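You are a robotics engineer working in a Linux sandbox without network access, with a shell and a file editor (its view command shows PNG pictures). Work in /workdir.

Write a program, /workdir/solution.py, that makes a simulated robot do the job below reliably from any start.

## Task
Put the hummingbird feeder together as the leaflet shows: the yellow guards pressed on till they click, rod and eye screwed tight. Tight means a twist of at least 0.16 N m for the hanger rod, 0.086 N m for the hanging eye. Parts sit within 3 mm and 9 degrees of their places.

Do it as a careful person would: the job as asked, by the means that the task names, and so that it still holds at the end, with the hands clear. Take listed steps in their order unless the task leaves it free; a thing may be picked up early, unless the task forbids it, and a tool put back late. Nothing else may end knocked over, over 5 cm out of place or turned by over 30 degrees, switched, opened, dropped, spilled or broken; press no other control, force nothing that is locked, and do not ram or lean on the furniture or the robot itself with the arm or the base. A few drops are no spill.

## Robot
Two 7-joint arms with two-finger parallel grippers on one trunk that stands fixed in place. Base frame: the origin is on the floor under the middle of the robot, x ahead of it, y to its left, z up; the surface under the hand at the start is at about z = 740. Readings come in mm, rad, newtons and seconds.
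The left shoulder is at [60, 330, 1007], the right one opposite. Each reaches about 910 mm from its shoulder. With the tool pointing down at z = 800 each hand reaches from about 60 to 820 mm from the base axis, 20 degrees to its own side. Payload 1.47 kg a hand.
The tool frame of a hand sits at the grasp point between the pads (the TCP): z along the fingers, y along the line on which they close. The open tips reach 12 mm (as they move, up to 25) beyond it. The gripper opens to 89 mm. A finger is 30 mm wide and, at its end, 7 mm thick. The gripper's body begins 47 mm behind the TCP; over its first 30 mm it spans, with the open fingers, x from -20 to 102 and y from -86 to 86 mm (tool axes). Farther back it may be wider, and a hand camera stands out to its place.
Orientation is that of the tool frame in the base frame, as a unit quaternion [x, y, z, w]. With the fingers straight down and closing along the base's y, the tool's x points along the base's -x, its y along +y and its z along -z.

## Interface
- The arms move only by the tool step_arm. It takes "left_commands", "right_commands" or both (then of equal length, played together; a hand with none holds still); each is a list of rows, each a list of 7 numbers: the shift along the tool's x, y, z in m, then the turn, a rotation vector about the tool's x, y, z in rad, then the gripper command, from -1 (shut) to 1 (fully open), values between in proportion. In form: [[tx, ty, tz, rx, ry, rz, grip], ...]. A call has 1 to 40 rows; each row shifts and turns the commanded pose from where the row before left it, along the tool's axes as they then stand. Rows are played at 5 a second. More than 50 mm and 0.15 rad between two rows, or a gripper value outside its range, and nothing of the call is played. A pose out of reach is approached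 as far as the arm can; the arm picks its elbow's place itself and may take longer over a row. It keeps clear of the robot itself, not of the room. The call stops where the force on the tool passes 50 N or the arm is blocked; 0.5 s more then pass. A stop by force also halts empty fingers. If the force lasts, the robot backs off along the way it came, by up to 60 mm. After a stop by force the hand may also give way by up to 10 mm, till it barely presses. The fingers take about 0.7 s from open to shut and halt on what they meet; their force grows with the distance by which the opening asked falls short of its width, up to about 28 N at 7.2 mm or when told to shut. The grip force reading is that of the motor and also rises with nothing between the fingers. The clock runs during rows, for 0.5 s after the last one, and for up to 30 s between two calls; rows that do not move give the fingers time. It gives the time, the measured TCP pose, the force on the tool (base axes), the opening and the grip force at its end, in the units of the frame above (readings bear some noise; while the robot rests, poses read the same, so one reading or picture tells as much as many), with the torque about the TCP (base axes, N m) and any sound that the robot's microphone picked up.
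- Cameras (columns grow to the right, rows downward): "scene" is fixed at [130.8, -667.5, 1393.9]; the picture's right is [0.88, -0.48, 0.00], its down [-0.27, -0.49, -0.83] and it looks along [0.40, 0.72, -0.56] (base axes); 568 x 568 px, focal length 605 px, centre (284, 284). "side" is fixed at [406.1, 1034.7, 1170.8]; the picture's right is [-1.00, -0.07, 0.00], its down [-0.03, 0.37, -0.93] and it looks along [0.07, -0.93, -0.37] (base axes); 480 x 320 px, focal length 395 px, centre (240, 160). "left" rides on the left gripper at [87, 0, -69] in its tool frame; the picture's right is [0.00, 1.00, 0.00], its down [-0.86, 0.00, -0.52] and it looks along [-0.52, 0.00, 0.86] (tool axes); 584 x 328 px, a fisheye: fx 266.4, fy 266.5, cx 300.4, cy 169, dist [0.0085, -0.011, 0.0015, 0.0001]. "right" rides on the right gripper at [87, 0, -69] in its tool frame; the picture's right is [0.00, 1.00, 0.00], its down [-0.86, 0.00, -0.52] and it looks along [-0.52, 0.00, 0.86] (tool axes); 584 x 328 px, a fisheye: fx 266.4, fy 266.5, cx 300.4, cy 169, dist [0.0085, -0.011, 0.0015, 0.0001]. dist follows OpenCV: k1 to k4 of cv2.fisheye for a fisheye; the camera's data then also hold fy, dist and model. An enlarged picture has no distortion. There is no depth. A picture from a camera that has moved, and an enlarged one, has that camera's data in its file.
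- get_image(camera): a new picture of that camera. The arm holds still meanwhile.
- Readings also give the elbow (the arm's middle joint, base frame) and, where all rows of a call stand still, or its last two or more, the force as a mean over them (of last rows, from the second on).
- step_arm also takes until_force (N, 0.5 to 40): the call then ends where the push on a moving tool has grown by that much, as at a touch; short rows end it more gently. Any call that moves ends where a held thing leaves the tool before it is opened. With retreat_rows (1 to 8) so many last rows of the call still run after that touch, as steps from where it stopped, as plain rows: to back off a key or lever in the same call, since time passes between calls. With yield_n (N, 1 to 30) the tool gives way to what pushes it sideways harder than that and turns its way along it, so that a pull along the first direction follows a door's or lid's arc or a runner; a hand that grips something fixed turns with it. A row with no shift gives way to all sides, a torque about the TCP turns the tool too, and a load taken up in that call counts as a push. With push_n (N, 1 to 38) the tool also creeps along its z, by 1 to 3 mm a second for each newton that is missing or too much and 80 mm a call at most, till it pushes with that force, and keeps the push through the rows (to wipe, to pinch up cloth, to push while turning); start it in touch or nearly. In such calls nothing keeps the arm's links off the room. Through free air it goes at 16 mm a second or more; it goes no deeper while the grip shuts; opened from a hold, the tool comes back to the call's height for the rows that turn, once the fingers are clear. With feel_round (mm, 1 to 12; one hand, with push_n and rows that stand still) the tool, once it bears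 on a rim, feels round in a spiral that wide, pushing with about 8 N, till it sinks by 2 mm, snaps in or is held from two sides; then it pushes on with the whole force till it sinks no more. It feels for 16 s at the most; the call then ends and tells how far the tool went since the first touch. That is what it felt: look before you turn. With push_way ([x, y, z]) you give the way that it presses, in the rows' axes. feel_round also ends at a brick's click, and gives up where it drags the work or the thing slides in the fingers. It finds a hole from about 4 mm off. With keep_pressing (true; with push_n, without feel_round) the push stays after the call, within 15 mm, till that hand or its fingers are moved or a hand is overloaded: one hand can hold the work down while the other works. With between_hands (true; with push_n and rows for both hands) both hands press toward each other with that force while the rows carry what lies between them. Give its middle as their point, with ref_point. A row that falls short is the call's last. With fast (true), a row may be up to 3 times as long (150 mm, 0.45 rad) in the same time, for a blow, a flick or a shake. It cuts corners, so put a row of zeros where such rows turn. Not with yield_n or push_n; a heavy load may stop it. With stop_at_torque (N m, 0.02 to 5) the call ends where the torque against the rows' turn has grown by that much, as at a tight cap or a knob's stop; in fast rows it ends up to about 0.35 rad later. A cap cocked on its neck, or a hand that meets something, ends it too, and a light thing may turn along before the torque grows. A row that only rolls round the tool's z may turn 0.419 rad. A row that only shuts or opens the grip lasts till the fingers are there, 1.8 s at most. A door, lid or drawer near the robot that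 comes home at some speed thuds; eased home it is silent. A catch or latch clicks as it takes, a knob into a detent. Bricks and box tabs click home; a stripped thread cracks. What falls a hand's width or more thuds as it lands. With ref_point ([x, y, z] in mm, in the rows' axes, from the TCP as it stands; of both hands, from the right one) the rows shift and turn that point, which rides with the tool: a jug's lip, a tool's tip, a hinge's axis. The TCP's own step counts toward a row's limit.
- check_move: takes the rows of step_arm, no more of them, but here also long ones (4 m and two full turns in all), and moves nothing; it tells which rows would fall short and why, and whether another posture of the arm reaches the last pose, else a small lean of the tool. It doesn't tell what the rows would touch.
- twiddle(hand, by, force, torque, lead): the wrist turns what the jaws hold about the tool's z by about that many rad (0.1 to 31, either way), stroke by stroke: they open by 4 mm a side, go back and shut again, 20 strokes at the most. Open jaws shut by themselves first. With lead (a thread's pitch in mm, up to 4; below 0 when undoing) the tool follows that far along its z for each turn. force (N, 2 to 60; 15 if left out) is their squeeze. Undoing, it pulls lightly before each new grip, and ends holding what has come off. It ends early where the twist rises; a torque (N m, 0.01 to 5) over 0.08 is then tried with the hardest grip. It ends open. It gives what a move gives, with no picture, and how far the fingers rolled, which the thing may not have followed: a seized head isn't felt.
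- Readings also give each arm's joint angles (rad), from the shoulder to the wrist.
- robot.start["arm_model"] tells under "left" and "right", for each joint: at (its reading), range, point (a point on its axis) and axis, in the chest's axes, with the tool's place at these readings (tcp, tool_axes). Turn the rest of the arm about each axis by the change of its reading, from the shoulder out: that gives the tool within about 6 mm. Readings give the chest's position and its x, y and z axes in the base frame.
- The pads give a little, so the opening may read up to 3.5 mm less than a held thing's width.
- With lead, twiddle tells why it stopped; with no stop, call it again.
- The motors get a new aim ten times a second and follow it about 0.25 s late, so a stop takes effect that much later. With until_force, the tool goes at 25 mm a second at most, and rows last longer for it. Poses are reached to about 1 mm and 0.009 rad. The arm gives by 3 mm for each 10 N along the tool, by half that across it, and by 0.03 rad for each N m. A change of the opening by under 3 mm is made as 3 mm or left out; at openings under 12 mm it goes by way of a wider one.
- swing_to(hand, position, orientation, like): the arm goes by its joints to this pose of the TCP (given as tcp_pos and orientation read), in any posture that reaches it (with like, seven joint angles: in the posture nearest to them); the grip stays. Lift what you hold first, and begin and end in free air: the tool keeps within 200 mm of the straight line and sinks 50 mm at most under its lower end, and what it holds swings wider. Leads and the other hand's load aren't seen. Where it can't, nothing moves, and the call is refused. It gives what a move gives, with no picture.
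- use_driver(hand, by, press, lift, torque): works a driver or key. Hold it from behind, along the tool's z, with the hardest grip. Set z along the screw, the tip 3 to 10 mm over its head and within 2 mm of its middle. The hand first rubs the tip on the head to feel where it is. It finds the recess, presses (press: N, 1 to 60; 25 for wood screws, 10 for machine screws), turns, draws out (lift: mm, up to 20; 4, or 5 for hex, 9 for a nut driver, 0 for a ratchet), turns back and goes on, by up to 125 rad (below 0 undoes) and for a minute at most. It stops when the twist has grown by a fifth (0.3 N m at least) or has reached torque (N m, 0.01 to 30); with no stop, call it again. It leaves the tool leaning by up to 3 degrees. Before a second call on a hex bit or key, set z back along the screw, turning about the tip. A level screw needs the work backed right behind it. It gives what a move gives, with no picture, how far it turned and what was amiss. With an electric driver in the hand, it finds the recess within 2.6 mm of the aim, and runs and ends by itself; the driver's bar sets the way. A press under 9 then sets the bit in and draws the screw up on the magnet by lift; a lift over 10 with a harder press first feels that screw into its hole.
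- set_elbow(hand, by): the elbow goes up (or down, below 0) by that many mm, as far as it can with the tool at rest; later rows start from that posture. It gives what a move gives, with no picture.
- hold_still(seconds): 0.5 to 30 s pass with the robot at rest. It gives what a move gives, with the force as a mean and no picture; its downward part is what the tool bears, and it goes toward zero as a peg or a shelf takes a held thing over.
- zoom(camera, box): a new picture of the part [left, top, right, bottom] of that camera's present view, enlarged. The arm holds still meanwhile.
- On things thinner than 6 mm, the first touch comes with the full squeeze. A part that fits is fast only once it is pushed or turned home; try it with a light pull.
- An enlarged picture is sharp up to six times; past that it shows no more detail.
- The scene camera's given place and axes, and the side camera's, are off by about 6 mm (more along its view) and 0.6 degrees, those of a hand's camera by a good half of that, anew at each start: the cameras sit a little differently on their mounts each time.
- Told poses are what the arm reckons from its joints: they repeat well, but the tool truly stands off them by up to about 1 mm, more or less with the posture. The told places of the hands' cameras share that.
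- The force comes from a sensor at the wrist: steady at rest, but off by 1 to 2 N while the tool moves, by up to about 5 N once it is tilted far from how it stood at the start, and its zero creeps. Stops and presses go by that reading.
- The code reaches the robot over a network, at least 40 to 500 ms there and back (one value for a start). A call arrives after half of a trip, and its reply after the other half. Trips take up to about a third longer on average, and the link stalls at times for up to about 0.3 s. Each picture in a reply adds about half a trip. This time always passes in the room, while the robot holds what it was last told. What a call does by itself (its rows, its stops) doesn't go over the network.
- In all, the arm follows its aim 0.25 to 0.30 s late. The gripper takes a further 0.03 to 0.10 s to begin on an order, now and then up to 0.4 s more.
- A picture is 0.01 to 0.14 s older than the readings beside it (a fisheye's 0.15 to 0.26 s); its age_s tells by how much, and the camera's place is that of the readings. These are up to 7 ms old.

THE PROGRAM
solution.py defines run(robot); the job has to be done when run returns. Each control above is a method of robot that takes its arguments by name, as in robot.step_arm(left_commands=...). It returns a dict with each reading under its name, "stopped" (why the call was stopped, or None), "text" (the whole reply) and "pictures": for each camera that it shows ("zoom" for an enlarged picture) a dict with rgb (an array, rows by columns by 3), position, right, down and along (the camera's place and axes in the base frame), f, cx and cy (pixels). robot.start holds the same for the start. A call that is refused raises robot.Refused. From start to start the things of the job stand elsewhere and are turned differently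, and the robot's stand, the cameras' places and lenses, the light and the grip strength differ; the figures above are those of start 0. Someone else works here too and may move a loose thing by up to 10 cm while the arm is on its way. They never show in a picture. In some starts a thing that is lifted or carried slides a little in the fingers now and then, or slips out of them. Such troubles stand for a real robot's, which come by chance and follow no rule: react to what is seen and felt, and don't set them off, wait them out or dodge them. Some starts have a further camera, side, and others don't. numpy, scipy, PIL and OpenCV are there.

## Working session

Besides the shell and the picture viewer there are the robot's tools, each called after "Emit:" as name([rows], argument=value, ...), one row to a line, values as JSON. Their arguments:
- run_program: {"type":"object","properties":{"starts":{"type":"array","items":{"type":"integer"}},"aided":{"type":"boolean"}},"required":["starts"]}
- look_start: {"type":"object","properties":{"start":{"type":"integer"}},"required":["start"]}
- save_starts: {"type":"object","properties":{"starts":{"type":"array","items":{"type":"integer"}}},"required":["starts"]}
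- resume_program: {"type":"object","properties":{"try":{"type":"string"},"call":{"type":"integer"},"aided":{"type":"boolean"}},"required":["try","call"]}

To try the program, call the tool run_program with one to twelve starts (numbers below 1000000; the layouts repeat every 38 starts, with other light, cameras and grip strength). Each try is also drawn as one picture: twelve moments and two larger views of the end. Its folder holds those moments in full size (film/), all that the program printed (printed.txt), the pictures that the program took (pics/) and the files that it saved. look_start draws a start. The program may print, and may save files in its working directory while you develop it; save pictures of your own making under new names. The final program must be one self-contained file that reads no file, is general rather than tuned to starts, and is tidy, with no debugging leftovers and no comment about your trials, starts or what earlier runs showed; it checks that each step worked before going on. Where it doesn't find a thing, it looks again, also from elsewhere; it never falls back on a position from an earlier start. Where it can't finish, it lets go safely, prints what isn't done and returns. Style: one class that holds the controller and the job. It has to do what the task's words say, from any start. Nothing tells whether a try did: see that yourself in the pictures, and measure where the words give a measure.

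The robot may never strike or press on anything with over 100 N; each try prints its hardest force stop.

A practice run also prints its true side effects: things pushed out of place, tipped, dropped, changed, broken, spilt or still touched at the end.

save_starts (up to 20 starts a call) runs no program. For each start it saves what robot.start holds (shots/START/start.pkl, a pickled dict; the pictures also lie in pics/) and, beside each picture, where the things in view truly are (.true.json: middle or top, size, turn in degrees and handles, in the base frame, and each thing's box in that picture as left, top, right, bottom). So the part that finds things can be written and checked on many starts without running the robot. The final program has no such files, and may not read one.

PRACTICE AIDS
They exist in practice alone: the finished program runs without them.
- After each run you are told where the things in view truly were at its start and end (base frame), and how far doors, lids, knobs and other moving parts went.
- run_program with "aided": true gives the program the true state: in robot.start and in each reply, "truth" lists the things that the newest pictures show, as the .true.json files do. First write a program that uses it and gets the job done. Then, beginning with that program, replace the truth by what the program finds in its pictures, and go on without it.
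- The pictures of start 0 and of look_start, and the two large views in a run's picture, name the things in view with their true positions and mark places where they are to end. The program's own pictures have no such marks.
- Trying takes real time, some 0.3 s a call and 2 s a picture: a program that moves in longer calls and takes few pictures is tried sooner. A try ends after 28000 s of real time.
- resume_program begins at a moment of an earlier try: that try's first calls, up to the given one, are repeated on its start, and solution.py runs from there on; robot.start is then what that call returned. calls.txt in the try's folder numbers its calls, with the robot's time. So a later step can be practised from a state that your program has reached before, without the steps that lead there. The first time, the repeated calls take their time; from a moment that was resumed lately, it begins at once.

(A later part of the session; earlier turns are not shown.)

```bash
cd /workdir; wc -l src/*.py; cat src/40_hand.py
```

```text
   10 src/00_head.py
  202 src/10_geom.py
   96 src/15_parts.py
  163 src/20_cam.py
  106 src/30_find.py
  138 src/40_hand.py
 1128 src/50_job.py
 1843 total
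# ---------------------------------------------------------------- the hands

HANDS = ('left', 'right')
FULLY_OPEN = 88.8
PAD_HALF, PAD_LENGTH = 15.0, 35.0
TOOL_LENGTH, WRIST_OFFSET, ARM_REACH = 247.0, 76.0, 634.0
SENSOR = np.array([0.0, 0.0, -148.0])       # the force sensor's place in the tool's frame
ROLL_RANGE = 150.0          # degrees that the hand may turn either way from facing away from its shoulder
EASY_POSTURE = [0.0, 0.2, 0.0, 1.5, 0.0, 1.3, 0.0]      # joint angles with the elbow up


def tool_axes(yaw, pitch=0.0):
    """Fingers down, the camera standing out toward yaw; a pitch above 0 raises the camera."""
    return turn('z', yaw) @ np.diag([1.0, -1.0, -1.0]) @ turn('y', pitch)


def rolled(T, degrees):
    """A tool's pose turned about its own z axis; anticlockwise from above where it points down."""
    return T @ frame(axes=turn('z', -degrees))


def tool_swing(T):
    """The rotation vector that leans a tool off the vertical."""
    axis = np.cross(-UP, T[:3, 2])
    return unit(axis) * np.arctan2(np.linalg.norm(axis), -T[2, 2])


def tool_yaw(T):
    """A tool's yaw once its swing is taken out."""
    return bearing(T[:2, 0] + T[:2, 2] * T[2, 0] / (1 - T[2, 2]))


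def tip_reach(opening):
    """How far the fingertips stand beyond the TCP."""
    return np.sqrt(55.0 ** 2 - (opening / 2 - 9) ** 2) - 29.9


def finger_solids(opening):
    half, tip = opening / 2, tip_reach(opening)
    return [block([-16.5, min(side * (half + a), side * (half + b)), -47],
                  [16.5, max(side * (half + a), side * (half + b)), tip - back])
            for side in (-1, 1) for a, b, back in ((-0.5, 10, -1.5), (9, 18, 9), (17, 34, 40))]


@functools.lru_cache(None)
def hand_balls(opening):
    """Balls (x, y, z, radius) in the tool's frame that outline the gripper, its camera and the wrist."""
    half, tip = opening / 2, tip_reach(opening)
    balls = [(x, side * (half + out), tip - back, 0) for x in np.linspace(-PAD_HALF, PAD_HALF, 7) for side in (-1, 1)
             for out, back in ((0, 0), (4, 0), (7.5, 0), (9, 11), (16, 17), (17, 33), (30, 40), (41, 50))]
    balls += [(x, y, -57, 10) for x in (-10, 10) for y in np.linspace(-half - 32, half + 32, 9)]
    balls += [(x, y, z, 10) for x in (30, 50, 70, 92) for y in (-25, 0, 25) for z in (-57, -85)]
    balls += [(0, 0, -115, 44), (0, 0, -150, 50), (0, 0, -190, 55), (0, 0, -240, 68)]
    return np.array(balls, float)


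def hand_columns(T, opening):
    balls = hand_balls(round(opening))
    centre, radius = carry(T, balls[:, :3]), balls[:, 3]
    return np.column_stack([centre[:, :2], centre[:, 2] - radius, centre[:, 2] + radius, radius])


def gaps(movers, standing):
    """For each pair of a moving and a standing column: the gap sideways, and that from above."""
    sideways = np.hypot(movers[:, None, 0] - standing[:, 0], movers[:, None, 1] - standing[:, 1])
    return sideways - movers[:, None, 4] - standing[:, 4], movers[:, None, 2] - standing[:, 3]


def clearance(movers, standing):
    """The least gap between two sets of columns; one from above counts more, as heights are better known."""
    sideways, above = gaps(movers, standing)
    return np.maximum(sideways, 5 * above).min(initial=100.0)


def jaw_opening(width):
    """The opening with which to come at a thing of this width."""
    return min(FULLY_OPEN, max(width + 12, 20))


def grips(part, ground, pitches):
    """Ways to grip a resting part with the jaws closing level, whatever is around it. hold is the
    tool's frame within the part's, and pinch the point of its axis between the pads; the cost grows
    with the pitch and with a grip near a pad's edge."""
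    model, axis, back = KINDS[part.kind], part.T[:3, 2], np.linalg.inv(part.T)
    points = carry(part.T, model.points)
    standing = abs(axis[2]) > 0.7
    found = []
    for rank, (width, low, high, step) in enumerate(model.handles):
        line = carry(part.T, UP * np.arange(low, high + 0.1, 0.5)[:, None])
        if standing:
            yaws, tips = bearing(part.T[:, 0]) + np.arange(0, 360, step), line[:, 2].min()
        elif step <= 60:
            yaws, tips = bearing(axis) + np.array([0, 180]), line[:, 2].min() - 9
        else:
            continue
        tip, tips = tip_reach(width), max(tips, ground + 1.0)
        for pitch, shift in itertools.product(pitches, np.arange(-24, 25, 2)):
            for index, yaw in enumerate(yaws):
                axes = tool_axes(yaw, pitch)
                T = frame(line.mean(axis=0) + shift * heading(yaw) - tip * axes[:, 2], axes)
                T[2, 3] += tips - (T[2, 3] + tip * axes[2, 2] - PAD_HALF * abs(axes[2, 0]))
                if index == 0 or step > 60 or not standing:
                    x, _, z = ((line - T[:3, 3]) @ axes).T
                    held = (np.abs(x) < PAD_HALF) & (z < tip) & (z > tip - PAD_LENGTH)
                    sound = held.sum() >= 7 and fits_between_jaws((points - T[:3, 3]) @ axes, width)
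                    cost = sound and (rank + abs(pitch) / 12 + abs(x[held].mean()) / 5 + 20 / held.sum())
                if sound:
                    found.append(Record(hold=back @ T, pinch=carry(back, line[held].mean(axis=0)), handle=rank,
                                        width=width, cost=cost))
    return sorted(found, key=lambda grip: grip.cost)


def fits_between_jaws(points, width):
    """Whether a part's points (in the tool's frame) keep out of the closing fingers and the palm."""
    x, y, z = np.abs(points[:, 0]), np.abs(points[:, 1]), points[:, 2]
    behind = tip_reach(width) - z
    outer = jaw_opening(width) / 2 + np.interp(behind, [0, 11, 17, 33, 50], [9, 10, 17, 18, 42])
    fingers = (x < PAD_HALF + 1.5) & (behind > -1) & (y > width / 2 + 1.8) & (y < outer)
    palm = (z < -41) & (points[:, 0] > -26) & (points[:, 0] < 106) & (y < 60)
    return not (fingers | palm).any()


def landings(kind, choices, wanted, play):
    """Those grips with which the wrist can tip a part to within play degrees of the wanted lean and
    set it down; landing is the tool's pose for that, with the part over the origin."""
    for grip in choices:
        best = None
        for pitch in range(-30, 67, 3):
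            axes = tool_axes(0, pitch) @ grip.hold[:3, :3].T
            off = abs(lean(axes) - wanted)
            if off <= play:
                T = resting(kind, axes, np.zeros(3), 0.0) @ grip.hold
                drop = max(0.0, 1.2 - hand_columns(T, grip.width)[:, 2].min())
                cost = grip.cost + off / 6 + drop + abs(pitch) / 15
                if drop < 8 and (best is None or cost < best.cost):
                    best = Record(**{**vars(grip), 'cost': cost, 'landing': raised(T, drop)})
        if best:
            yield best
```

```bash
cd /workdir; cat src/50_job.py | head -n 520
```

```text
# ---------------------------------------------------------------- the job

TABLE_HEIGHT = 740.0
HOVER = 70.0                # height above a grip from which the hand looks at it
MARGIN = 12.0               # gap kept on the way
LEAFLET_SLOPE = 0.36        # the leaflet leans back from the mat's far edge by this much for each mm of height
ATTEMPTS = 8
SIDE = {'left': 1, 'right': -1}
OTHER = {'left': 'right', 'right': 'left'}
PITCHES = (0, 15, -15, 30, -30, 42, 54)
STATIONS = ((560, 230), (470, 110), (680, 150), (470, 400), (660, 420))      # camera places on a hand's side
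COVER_TOP = RIM + PLATE
ROD_FOOT = RIM + HUB_TOP

# Where each kind of part belongs within the feeder, and the height of the peg's top that it goes over.
SEATS = {
    'cover': ([frame(UP * RIM)], STUD_TOP),
    'flower': ([T @ frame([PORT_RADIUS, 0, COVER_TOP], T[:3, :3].T) for T in QUARTERS], RIM + PORT_TOP),
    'guard': ([T @ frame([PORT_RADIUS, 0, COVER_TOP + FLOWER_TOP]) for T in QUARTERS], RIM + PORT_TOP),
    'perch': ([T @ frame([POST_RADIUS, 0, COVER_TOP]) for T in QUARTERS], RIM + POST_TOP),
    'rod': ([frame(UP * ROD_FOOT)], STUD_TOP),
    'moat': ([frame(UP * (ROD_FOOT + COLLAR_TOP))], ROD_FOOT + ROD_TOP),
    'eye': ([frame(UP * (ROD_FOOT + COLLAR_TOP + MOAT_TOP))], ROD_FOOT + ROD_TOP),
}
# The screwed parts: the twist that is tight and the one to aim at (N m), the thread's pitch, and the
# width and height of the grip that turns them down.
THREADS = {
    'rod': Record(tight=0.16, aim=0.29, lead=1.3, width=17.8, tips=COLLAR_TOP - 10),
    'eye': Record(tight=0.086, aim=0.19, lead=1.0, width=3.4, tips=26),
}
STROKES = 13                # at most, to turn a part down its thread
SEATED_TWIST = 0.06         # N m; a part that takes this much has come to its seat
STROKE_START, STROKE_END = 135.0, -125.0        # the hand's roll, in degrees
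LAST_TURN = 40.0            # degrees that one grip may turn to make a part tight


class Setback(Exception):
    """A step didn't go as planned and has to be begun afresh."""


class OutOfReach(Setback):
    """An arm came to the end of one of its ranges."""


class FeederJob:
    """Drives the robot and builds the feeder. Heights are reckoned from the top of the mat."""

    def __init__(self, robot):
        self.robot, self.last = robot, robot.start
        self.troubles = (Setback, robot.Refused, ValueError, cv2.error)     # the last two from a baffling picture
        self.floor = dict.fromkeys(HANDS, TABLE_HEIGHT + MAT_THICKNESS)
        self.mount = dict.fromkeys(HANDS)
        self.opening = dict.fromkeys(HANDS, FULLY_OPEN)
        self.held = dict.fromkeys(HANDS)
        self.aim, self.shoulder, self.wide, self.lens, self.mat_colour = {}, {}, {}, {}, {}
        for hand in HANDS:
            self.aim[hand] = self.pose(hand)
            self.shoulder[hand] = (np.array(robot.start['chest position']) - UP * self.floor[hand]
                                   + robot.start['arm_model'][hand]['point'][0])
            picture = robot.start['pictures'][hand]
            self.wide[hand] = make_view(picture, picture['position'] - UP * self.floor[hand], None)
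            self.lens[hand] = np.linalg.inv(self.pose(hand)) @ self.wide[hand].told
        self.mat = None         # the mat's middle, axes and half sizes
        self.site = None        # where the feeder is to be built
        self.feeder = None      # the frame of the basin on its site, turned as the cover is
        self.parts = []         # those at rest; seat is a mounted part's frame within the feeder
        self.strays = []        # places of patches of colour that weren't recognised
        self.idle = None        # what the turning hand's sensor read while it was free
        self.heard = ''
        self.setbacks = 0
        self.chance = np.random.default_rng(0)

    # ------------------------------------------------------------ moving

    def pose(self, hand):
        return frame(np.array(self.last[f'{hand}_tcp_pos']) - UP * self.floor[hand],
                     Rotation.from_quat(self.last[f'{hand}_orientation']).as_matrix())

    def width(self, hand):
        return self.last[f'{hand}_gripper_width']

    def force(self, hand):
        return np.array(self.last.get(f'{hand}_mean force', self.last[f'{hand}_contact_force']), float)

    def facing(self, hand, place):
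        return bearing(place[:2] - self.shoulder[hand][:2])

    def roll(self, hand, T):
        return wrap(tool_yaw(T) - self.facing(hand, T[:3, 3]))

    def stretch(self, hand, T):
        """How far from the shoulder the arm has to reach for a pose."""
        wrist = T[:3, 3] - TOOL_LENGTH * T[:3, 2] - self.shoulder[hand]
        along = wrist @ T[:3, 2]
        return np.hypot(along, np.linalg.norm(wrist - along * T[:3, 2]) - WRIST_OFFSET)

    def within_reach(self, hand, T):
        """The pose, drawn toward the shoulder as far as it takes for the arm to reach it."""
        while self.stretch(hand, T) > ARM_REACH:
            T = shifted(T, -4 * heading(self.facing(hand, T[:3, 3])))
        return T

    def between(self, hand, start, goal, pace):
        """Poses, one to a row, that lead straight from start to goal without passing the wrist's stop."""
        first, last = (np.array([*T[:3, 3], *tool_swing(T), self.facing(hand, T[:3, 3]) + self.roll(hand, T)])
                       for T in (start, goal))
        change = last - first
        count = max(np.linalg.norm(change[:3]) / pace,
                    (np.linalg.norm(change[3:6]) + np.radians(abs(change[6]))) / 0.145)
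        return [frame(p[:3], Rotation.from_rotvec(p[3:6]).as_matrix() @ tool_axes(p[6]))
                for p in np.linspace(first, last, max(1, int(np.ceil(count))) + 1)[1:]]

    def follow(self, hand, poses, **stops):
        """Takes the tool through poses, a row each, and tells whether one of the stops cut that short."""
        for first in range(0, len(poses), 40):
            rows = []
            for T in poses[first:first + 40]:
                step = np.linalg.inv(self.aim[hand]) @ T
                rows.append(np.round([*step[:3, 3] / 1000, *Rotation.from_matrix(step[:3, :3]).as_rotvec(),
                                      2 * self.opening[hand] / FULLY_OPEN - 1], 7).tolist())
                self.aim[hand] = T
            self.last = self.robot.step_arm(**{f'{hand}_commands': rows}, **stops)
            self.heard += self.last['text']
            short = 'out of reach' in self.last['text']
            if short or self.last['stopped'] or 'push_n' in stops:
                self.aim[hand] = self.pose(hand)
            if self.held[hand] and self.width(hand) < max(1.0, self.held[hand].width - 6):
                lost, self.held[hand] = self.held[hand], None
                raise Setback(f'the {lost.kind} slipped out of the fingers')
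            if short:
                raise OutOfReach(f'the {hand} arm does not reach its goal')
            if self.last['stopped'] and not stops:
                raise Setback(self.last['stopped'])
            if self.last['stopped']:
                return True
        return False

    def move(self, hand, *goals, pace=45.0, rest=1):
        """Moves the tool through free air, straight from goal to goal."""
        for _ in range(2):
            poses = [self.aim[hand]]
            for goal in goals:
                poses += self.between(hand, poses[-1], goal, pace) + [goal]
            self.follow(hand, poses[1:] + poses[-1:] * (rest - 1))
            miss = np.linalg.inv(self.aim[hand]) @ self.pose(hand)
            distance, angle = np.linalg.norm(miss[:3, 3]), Rotation.from_matrix(miss[:3, :3]).magnitude()
            if distance < (1.5 if rest > 1 else 5.0) and angle < (0.012 if rest > 1 else 0.04):
                return
            self.follow(hand, poses[-1:] * 3)
            self.aim[hand], goals, rest = self.pose(hand), goals[-1:], 3
        if distance > 3.0 or angle > 0.03:
            raise Setback(f'the {hand} hand fell short of its goal')

    def settle(self, hand, goal):
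        """Brings the tool to a nearby pose as exactly as the joints allow."""
        self.move(hand, goal, pace=10.0, rest=2)
        for _ in range(2):
            miss = goal[:3, 3] - self.pose(hand)[:3, 3]
            if np.hypot(*miss[:2]) > 0.35:
                self.follow(hand, [shifted(self.aim[hand], 0.7 * miss)] * 2)

    def lower(self, hand, depth, pace, force=4.0):
        """Lowers the tool by depth or until it touches, and tells whether it did touch."""
        start = self.aim[hand]
        touched = self.follow(hand, self.between(hand, start, raised(start, -depth), pace), until_force=force)
        self.aim[hand] = raised(start, self.aim[hand][2, 3] - start[2, 3])
        return touched

    def rise(self, hand, height, pace=25.0, rest=1):
        self.move(hand, raised(self.aim[hand], height), pace=pace, rest=rest)

    def set_jaws(self, hand, opening):
        if opening != self.opening[hand]:
            self.opening[hand] = opening
            self.follow(hand, [self.aim[hand]])

    def bulk(self, hand, T):
        """The columns that the hand and its load take up in this pose."""
        movers, load = hand_columns(T, max(self.opening[hand], self.width(hand))), self.held[hand]
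        return np.vstack([movers, columns(load.kind, T @ np.linalg.inv(load.hold))]) if load else movers

    def standing(self, without=None):
        """The columns of everything at rest."""
        return np.vstack([np.zeros((0, 5))] + [columns(part.kind, part.T) for part in self.parts if part is not without]
                         + [[[*place[:2], 0, 20, 12]] for place in self.strays])

    def leaflet_gap(self, movers):
        depth = (movers[:, :2] - self.mat.middle) @ self.mat.axes[:, 0] + movers[:, 4]
        return (self.mat.half[0] + 8 + LEAFLET_SLOPE * movers[:, 2] - depth).min()

    def lifted(self, hand, T, standing=None):
        """The pose, raised as far as it takes to keep the hand and its load clear of everything."""
        movers = self.bulk(hand, T)
        sideways, above = gaps(movers, self.standing() if standing is None else standing)
        return raised(T, MARGIN - min(above[sideways < MARGIN].min(initial=MARGIN), movers[:, 2].min()))

    def cross(self, hand, goal, rest=1):
        """Takes the hand to a pose, over whatever is in the way but no higher than it must."""
        corners = [self.aim[hand], goal]
        if self.mat is not None and apart(corners[0][:3, 3], goal[:3, 3]) > 25:
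            for index, T in enumerate(corners[:]):
                sweep = self.leaflet_gap(np.array([[*T[:2, 3], T[2, 3] + 40, 0, 115]]))
                if sweep < 0:
                    corners.insert(-1 if index else 1, shifted(T, np.append(sweep * self.mat.axes[:, 0], 0)))
        standing = self.standing()
        path = [T for a, b in zip(corners, corners[1:]) for T in self.between(hand, a, b, 12.0)]
        heights = [(T[2, 3], self.lifted(hand, T, standing)[2, 3]) for T in path]
        level = max([needed for height, needed in heights if needed > height + 1], default=None)
        if level is not None:
            corners[1:-1] = [self.within_reach(hand, raised(T, max(0, level - T[2, 3]))) for T in corners]
        self.move(hand, *[b for a, b in zip(corners, corners[1:]) if not np.allclose(a, b)] or [goal], rest=rest)

    def cramp(self, hand):
        """How far the upper arm has turned out of its easy posture, in rad; a wrist bent over backward counts as 2."""
        angles = self.last[f'{hand}_joint angles']
        return max(abs(angles[0]), abs(angles[2]), 2.0 * (angles[5] < 0.3))

    def park(self, hand):
        """Takes a hand out of the way, and its arm back to an easy posture."""
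        T = frame([380, 440 * SIDE[hand], 250], tool_axes(0))
        if np.linalg.norm(self.aim[hand][:3, 3] - T[:3, 3]) > 10:
            self.cross(hand, T)
        if self.cramp(hand) > 0.7:
            self.last = self.robot.swing_to(hand=hand, position=(T[:3, 3] + UP * self.floor[hand]).tolist(),
                                            orientation=Rotation.from_matrix(T[:3, :3]).as_quat().tolist(),
                                            like=EASY_POSTURE)
            self.aim[hand] = self.pose(hand)

    def travel(self, hand, goal, rest=1):
        """Takes the hand to a pose; an arm that winds itself up on the way sets out afresh from the side."""
        with contextlib.suppress(OutOfReach):
            self.cross(hand, goal, rest)
            if self.cramp(hand) < 2.3:
                return
        self.park(hand)
        self.cross(hand, goal, rest)

    def take_over(self, hand):
        """Gets a hand ready to work alone."""
        self.park(OTHER[hand])
        if self.cramp(hand) > 1.6:
            self.park(hand)

    def unwind(self, hand):
        """Rolls the wrist to the middle of its range."""
        model = self.robot.start['arm_model'][hand]
        angle = np.degrees(self.last[f'{hand}_joint angles'][6]) * np.sign(model['axis'][6][2])
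        start = self.aim[hand]
        self.follow(hand, [rolled(start, -part) for part in np.linspace(0, angle, 10)])

    # ------------------------------------------------------------ looking

    def view_of(self, hand, picture):
        """A hand camera's picture. Its place is reckoned from the tool's reading, so that the two agree."""
        pose, lens, load = self.pose(hand), self.lens[hand], self.held[hand]
        view = make_view(picture, pose[:3, 3] + camera_axes(picture) @ lens[:3, :3].T @ lens[:3, 3], self.mount[hand])
        view.screens = placed(finger_solids(self.width(hand)), pose)
        view.load = placed(KINDS[load.kind].solids, self.carried(hand)) if load else []
        return view

    def picture(self, hand):
        return self.view_of(hand, self.robot.get_image(camera=hand)['pictures'][hand])

    def zoom(self, hand, point, radius):
        wide, camera = self.wide[hand], self.pose(hand) @ self.lens[hand]
        if self.mount[hand] is not None:
            camera = camera @ self.mount[hand]
        half = wide.f * np.arctan(radius / np.linalg.norm(point - camera[:3, 3]))
        box = np.clip(project(wide, point, camera) + [[-half], [half]], 0, wide.rgb.shape[1::-1])
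        if np.ptp(box, axis=0).min() < half:
            raise Setback('a thing is out of view')
        return self.view_of(hand, self.robot.zoom(camera=hand, box=box.ravel().tolist())['pictures']['zoom'])

    def carried(self, hand):
        return self.pose(hand) @ np.linalg.inv(self.held[hand].hold)

    def loose(self, kind=None):
        return [part for part in self.parts if part.seat is None and kind in (None, part.kind)]

    def mounted(self, kind=None):
        return [part for part in self.parts if part.seat is not None and kind in (None, part.kind)]

    def forget(self, part):
        self.parts = [other for other in self.parts if other is not part]

    def inside_mat(self, places):
        """How far places lie inside the mat's edge."""
        return (self.mat.half - np.abs((places[..., :2] - self.mat.middle) @ self.mat.axes)).min(axis=-1)

    def ground(self, place, radius):
        """The height on which a thing at this place rests, and whether it can lie level there."""
        if self.mounted('cover') and apart(place, self.feeder[:3, 3]) < 88:
            return COVER_TOP, False
        depth = self.inside_mat(place)
        return (0.0 if depth > -radius / 2 else -MAT_THICKNESS), depth > 0.6 * radius + 5 or depth < -radius - 5

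    def edge_beds(self, place):
        """The (height, tilt) with which a thing at this place may hang over the mat's nearest edge."""
        local = (place[:2] - self.mat.middle) @ self.mat.axes
        side = np.argmin(self.mat.half - np.abs(local))
        edge = np.cross(UP, [*self.mat.axes[:, side] * np.sign(local[side]), 0])
        return [(-MAT_THICKNESS, Rotation.from_rotvec(tilt * edge, degrees=True).as_matrix()) for tilt in (10, 19)]

    def measure_mat(self, views):
        points = []
        for hand, view in views.items():
            self.mat_colour[hand] = mat_colour(view)
            if self.mat_colour[hand] is None:
                raise Setback('the mat is not in view')
            mask = colour_masks(view, self.mat_colour[hand])['mat'] & (sight(view, all_pixels(view))[..., 2] < -0.5)
            mask = cv2.morphologyEx(mask.astype(np.uint8), cv2.MORPH_OPEN, np.ones((5, 5), np.uint8))
            _, labels, stats, _ = cv2.connectedComponentsWithStats(mask)
            points.append(on_level(view, all_pixels(view)[labels == 1 + stats[1:, 4].argmax()], 0)[:, :2])
        points = np.vstack(points)
        axes = turn('z', wrap(cv2.minAreaRect(points.astype(np.float32))[2], 90))[:2, :2]
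        low, high = np.percentile(points @ axes, [0.05, 99.95], axis=0)
        self.mat = Record(middle=axes @ (low + high) / 2, axes=axes, half=(high - low) / 2)

    def colours(self, hand, view):
        """A picture's colour masks, and under 'table' the pixels that show where parts can lie."""
        local = np.abs((on_level(view, all_pixels(view), 6)[..., :2] - self.mat.middle) @ self.mat.axes)
        return {**colour_masks(view, self.mat_colour[hand]), 'table': np.all(local < self.mat.half + (-4, 70), axis=-1)}

    def look_from(self, hand, place):
        """Sets the hand's camera high over a place, looking straight down."""
        self.take_over(hand)
        axes = tool_axes(0, 31)
        self.travel(hand, frame([*place[:2], 335] - axes @ self.lens[hand][:3, 3], axes), rest=3)

    def examine(self, hand, kinds, place):
        """Takes a close look at a place and notes the part, of one of these kinds, that lies there."""
        size = max(KINDS[kind].size for kind in kinds)
        view = self.zoom(hand, place, size + 20 if size > 90 else 50)
        ground, level = self.ground(place, 30 if 'perch' in kinds else min(size, 25))
        view.screens += [solid for solid in self.feeder_solids(place, 80) if skin(solid)[:, 2].max() > ground + 1]
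        beds = [(ground, UPRIGHT)] + ([] if level or ground > 0 else self.edge_beds(place))
        masks, lens = self.colours(hand, view), view.T[:3, 3]
        kind, T, quality = identify(view, masks, kinds, unit(place - lens), beds, level)
        if quality > 0.3 and lean(T) > 150:     # an underside's edges fit the top too, so try that on the very spot
            kind, T, quality = identify(view, masks, [kind], unit(carry(T, KINDS[kind].middle) - lens), beds, level)
        if quality < 0.3:
            return None
        if not level and lean(T) < 2 and abs(T[2, 3]) < 1:
            T, level = frame([*T[:2, 3], 0], turn('z', bearing(T[:, 0]))), True
        part = Record(kind=kind, T=T, seat=None, level=level)
        for other in self.loose(kind):
            if apart(middle(other), middle(part)) < 0.5 * KINDS[kind].size + 5:
                self.forget(other)
        self.parts.append(part)
        if len(self.loose(kind) + self.mounted(kind)) > KINDS[kind].count:
            self.forget(self.loose(kind)[0])
        return part

    def bare_cover(self, view):
        """The pixels in which the mounted cover should show with nothing on it."""
        bare = paint(view, [carry(cover.T, KINDS['cover'].skins[0]) for cover in self.mounted('cover')])
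        for part in self.parts:
            if part.kind == 'basin':
                bare &= ~paint(view, [carry(part.T, KINDS['basin'].hulls[1])], 4)
            elif part.kind != 'cover':
                bare &= ~surroundings(view, part, 3)
        return bare

    def scan(self, hand):
        """Brings the list of loose parts up to date with a wide picture."""
        view = self.picture(hand)
        masks, pixels = self.colours(hand, view), all_pixels(view)
        drop = -sight(view, pixels)[..., 2]
        areas = ((view.T[2, 3] - 6) / view.f) ** 2 / np.maximum(drop, 0.1) ** 3
        clear = (drop > 0.6) & in_picture(view, pixels, 12) & ~paint(view, [skin(s) for s in view.screens], 3)
        taken = {id(part): surroundings(view, part, 5) for part in self.parts}
        for part in self.loose():
            drawn = outline(view, part.kind, part.T)
            shown = drawn & clear & ~np.any([drawn & False] + [m for key, m in taken.items() if key != id(part)], 0)
            if shown.sum() > 0.7 * drawn.sum() > 20 and masks[KINDS[part.kind].colour][shown].mean() < 0.25:
                self.forget(part)
        known = np.any([clear & False] + [taken[id(part)] for part in self.parts], axis=0)
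        bare = self.bare_cover(view)
        self.strays = [place for place in self.strays if not sample(clear.astype(np.uint8), project(view, place))[0]]
        for colour in ('red', 'white', 'black', 'yellow'):
            mask = (masks[colour] & masks['table'] & clear).astype(np.uint8)
            mask = cv2.morphologyEx(mask, cv2.MORPH_CLOSE if colour == 'black' else cv2.MORPH_OPEN, np.ones((3, 3)))
            count, labels = cv2.connectedComponents(mask)
            lost = colour != 'red' and colour in [KINDS[kind].colour for kind in self.missing()]
            for label in range(1, count):
                patch = (labels == label) & (~known | (bare & lost))
                area = areas[patch].sum()
                if area < (350 if colour == 'white' else 90):
                    continue
                pixel = np.average(pixels[patch], axis=0, weights=areas[patch])
                on_cover = self.ground(on_level(view, pixel, COVER_TOP + 6), 0)[0] > 0
                place = on_level(view, pixel, 6 + COVER_TOP * on_cover)
                kinds = [kind for kind in kinds_for(colour, area) if len(self.mounted(kind)) < KINDS[kind].count]
                part = kinds and self.examine(hand, kinds, place)
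                if part:
                    known |= surroundings(view, part, 5)
                    bare &= ~surroundings(view, part, 5)
                elif self.inside_mat(place) > 0:
                    self.strays.append(place)

    def missing(self):
        return [kind for kind, model in KINDS.items() if len(self.loose(kind) + self.mounted(kind)) < model.count]

    def survey(self):
        """Looks the table over, from more and more places until every part is accounted for."""
        for index, (x, y) in enumerate(STATIONS):
            for hand in sorted(HANDS, key=lambda hand: -self.aim[hand][0, 3]):
                if index == 0 or self.missing():
                    self.set_jaws(hand, 0.0 if index % 2 else FULLY_OPEN)
                    self.look_from(hand, (x, y * SIDE[hand]))
                    self.scan(hand)

    def locate(self, view, part, span):
        """Where a part that lies near its noted place truly is."""
        all_round = part.kind not in ('cover', 'flower', 'perch', 'eye') and lean(part.T) < 45
        frames = [swung(part.T, middle(part), angle) for angle in ((0,) if all_round else range(-12, 13, 4))]
        view.screens += self.feeder_solids(middle(part), 70, lambda other: other is not part)
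        T, share = refine(view, KINDS[part.kind].solids, frames, span, freedom(part.T, part.level))
        if share < 0.4:
            self.forget(part)
            raise Setback(f'the {part.kind} is not where it was')
        return T

    def feeder_solids(self, point, radius, wanted=lambda part: True):
        """Those solids of the mounted parts that come within radius of a point."""
        return [solid for part in self.mounted() if wanted(part)
                for solid, points in zip(placed(KINDS[part.kind].solids, part.T), KINDS[part.kind].skins)
                if np.linalg.norm(carry(part.T, [*points, points.mean(axis=0)]) - point, axis=1).min() < radius]

    def set_feeder(self, T):
        self.feeder = T
        for part in self.mounted():
            part.T = T @ part.seat

    def locate_feeder(self, hand, point, radius, span=6, swing=12, doubt=0):
        """Refits the feeder's frame in a picture of a point of it. It may have moved by span and turned
        by swing degrees; with no swing, only its round middle is matched. Shifts below doubt are ignored."""
        slack = ('eye',) if swing > 12 else ('flower', 'perch', 'eye')
        view = self.zoom(hand, point, radius)
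        view.screens += view.load + self.feeder_solids(point, 2 * radius, lambda part: part.kind in slack)
        solids = self.feeder_solids(point, 1.3 * radius, lambda part: part.kind not in slack)
        if not swing or not self.mounted('cover'):
            swing, axis = 0, self.feeder[:3, 3]
            solids = [solid for solid in solids if solid.form == 'lathe' and apart(solid.T[:3, 3], axis) < 1]
        frames = [swung(self.feeder, point, angle) for angle in range(-swing, swing + 1, 4)]
        T, share = refine(view, placed(solids, np.linalg.inv(self.feeder)), frames, span,
                          (2, 2, 1e-3, 1e-5, 1e-5, 0.05 if swing else 1e-5))
        if share < 0.25:
            raise Setback('the feeder is not where it was')
        if apart(T[:3, 3], self.feeder[:3, 3]) >= doubt:
            self.set_feeder(T)

    def look_at_feeder(self, hand, span):
        """Finds the feeder anew from high up, however it has turned."""
        self.look_from(hand, self.feeder[:3, 3] + [-70, 60 * SIDE[hand], 0])
        self.locate_feeder(hand, carry(self.feeder, UP * RIM), 110 + span, span, swing=44)

    def locate_load(self, hand, lifted):
        """Refits how the held part sits in the fingers. One that has slid since it was lifted can't be
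        located well enough to go over a peg, and has to be set down and gripped anew."""
        load, T, axes = self.held[hand], self.carried(hand), self.pose(hand)[:3, :3]
        model, pinch = KINDS[load.kind], frame(load.pinch)
        view = self.zoom(hand, carry(T, UP * min(model.middle[2], 25)), min(model.size + 10, 60))
        solids, before = placed(model.solids, np.linalg.inv(pinch)), T @ pinch
        T, share = refine(view, solids, [before], 5, (2, 1, 0.02, 0.003, 0.003, 0.03), axes)
        slid = lifted and (share < 0.4 or apart(T[:3, 3], before[:3, 3]) > 1.2)
        if slid:
            frames = [nudge(before, np.radians([0, 0, 0, 0, angle, 0]), axes) for angle in range(-12, 13, 3)]
            T, share = refine(view, solids, frames, 9, (0.05, 0.5, 3, 0.005, 0.04, 0.02), axes, axes[:, 0])
        if share > 0.35:
            load.hold = pinch @ np.linalg.inv(T) @ self.pose(hand)
        if slid or share <= 0.35:
            raise Setback(f'the {load.kind} sits badly in the fingers')

    # ------------------------------------------------------------ getting ready

    def touch_mat(self, hand):
        """Feels for the height of the mat."""
        place = self.free_spots(hand, self.shoulder[hand] + 450 * heading(-15 * SIDE[hand]), 25)[0][1]
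        self.take_over(hand)
        self.set_jaws(hand, 0.0)
        above = frame(place + UP * (tip_reach(0) + 12), tool_axes(self.facing(hand, place)))
        self.travel(hand, raised(above, 30))
        self.move(hand, above, pace=15.0)
        if not self.lower(hand, 30, 1.5, force=3.0):
            raise Setback('the mat was not felt')
        error = self.pose(hand)[2, 3] - tip_reach(0)
        if abs(error) > 8:
            self.rise(hand, HOVER)
            raise Setback('something lies on the mat where it was felt for')
        self.floor[hand] += error
        self.aim[hand] = raised(self.aim[hand], -error)
        self.rise(hand, HOVER)

    def calibrate(self, hand):
        """Finds how the camera truly sits on the hand, by looking at one part from several sides."""
        def awkwardness(part):
            distance = apart(middle(part), self.shoulder[hand])
            return (abs(distance - 470) + max(0, -SIDE[hand] * middle(part)[1]) + 60 * self.jitter()
                    + 150 * (part.kind == 'guard'))
        part = min((part for part in self.loose() if part.level and lean(part.T) < 1
                    and part.kind in ('flower', 'guard', 'perch', 'moat')), key=awkwardness, default=None)
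        if part is None:
            raise Setback('there is no part to check the camera on')
        model, place = KINDS[part.kind], part.T[:3, 3]
        self.take_over(hand)
        self.set_jaws(hand, FULLY_OPEN)
        views, marks = [], []
        for roll, height, aside in ((-120, 60, 0), (-60, 80, -75), (0, 190, 0), (60, 80, 75), (120, 60, 0)):
            axes = tool_axes(self.facing(hand, place) + roll)
            stance = self.within_reach(hand, frame(middle(part) + UP * height + aside * axes[:, 1], axes))
            self.travel(hand, self.within_reach(hand, self.lifted(hand, stance)), rest=3)
            views.append(self.zoom(hand, middle(part), model.size + 26))
            marks.append(project(views[-1], self.locate(views[-1], part, 20)[:3, 3]))

        def misses(x):
            mount = nudge(np.eye(4), x[:6])
            return np.concatenate([(project(view, place + [*x[6:], 0], view.told @ mount) - mark) / view.f
                                   * np.linalg.norm(view.told[:3, 3] - place) for view, mark in zip(views, marks)]
                                  + [x[:3] / 30, x[3:6] / 0.06])
```

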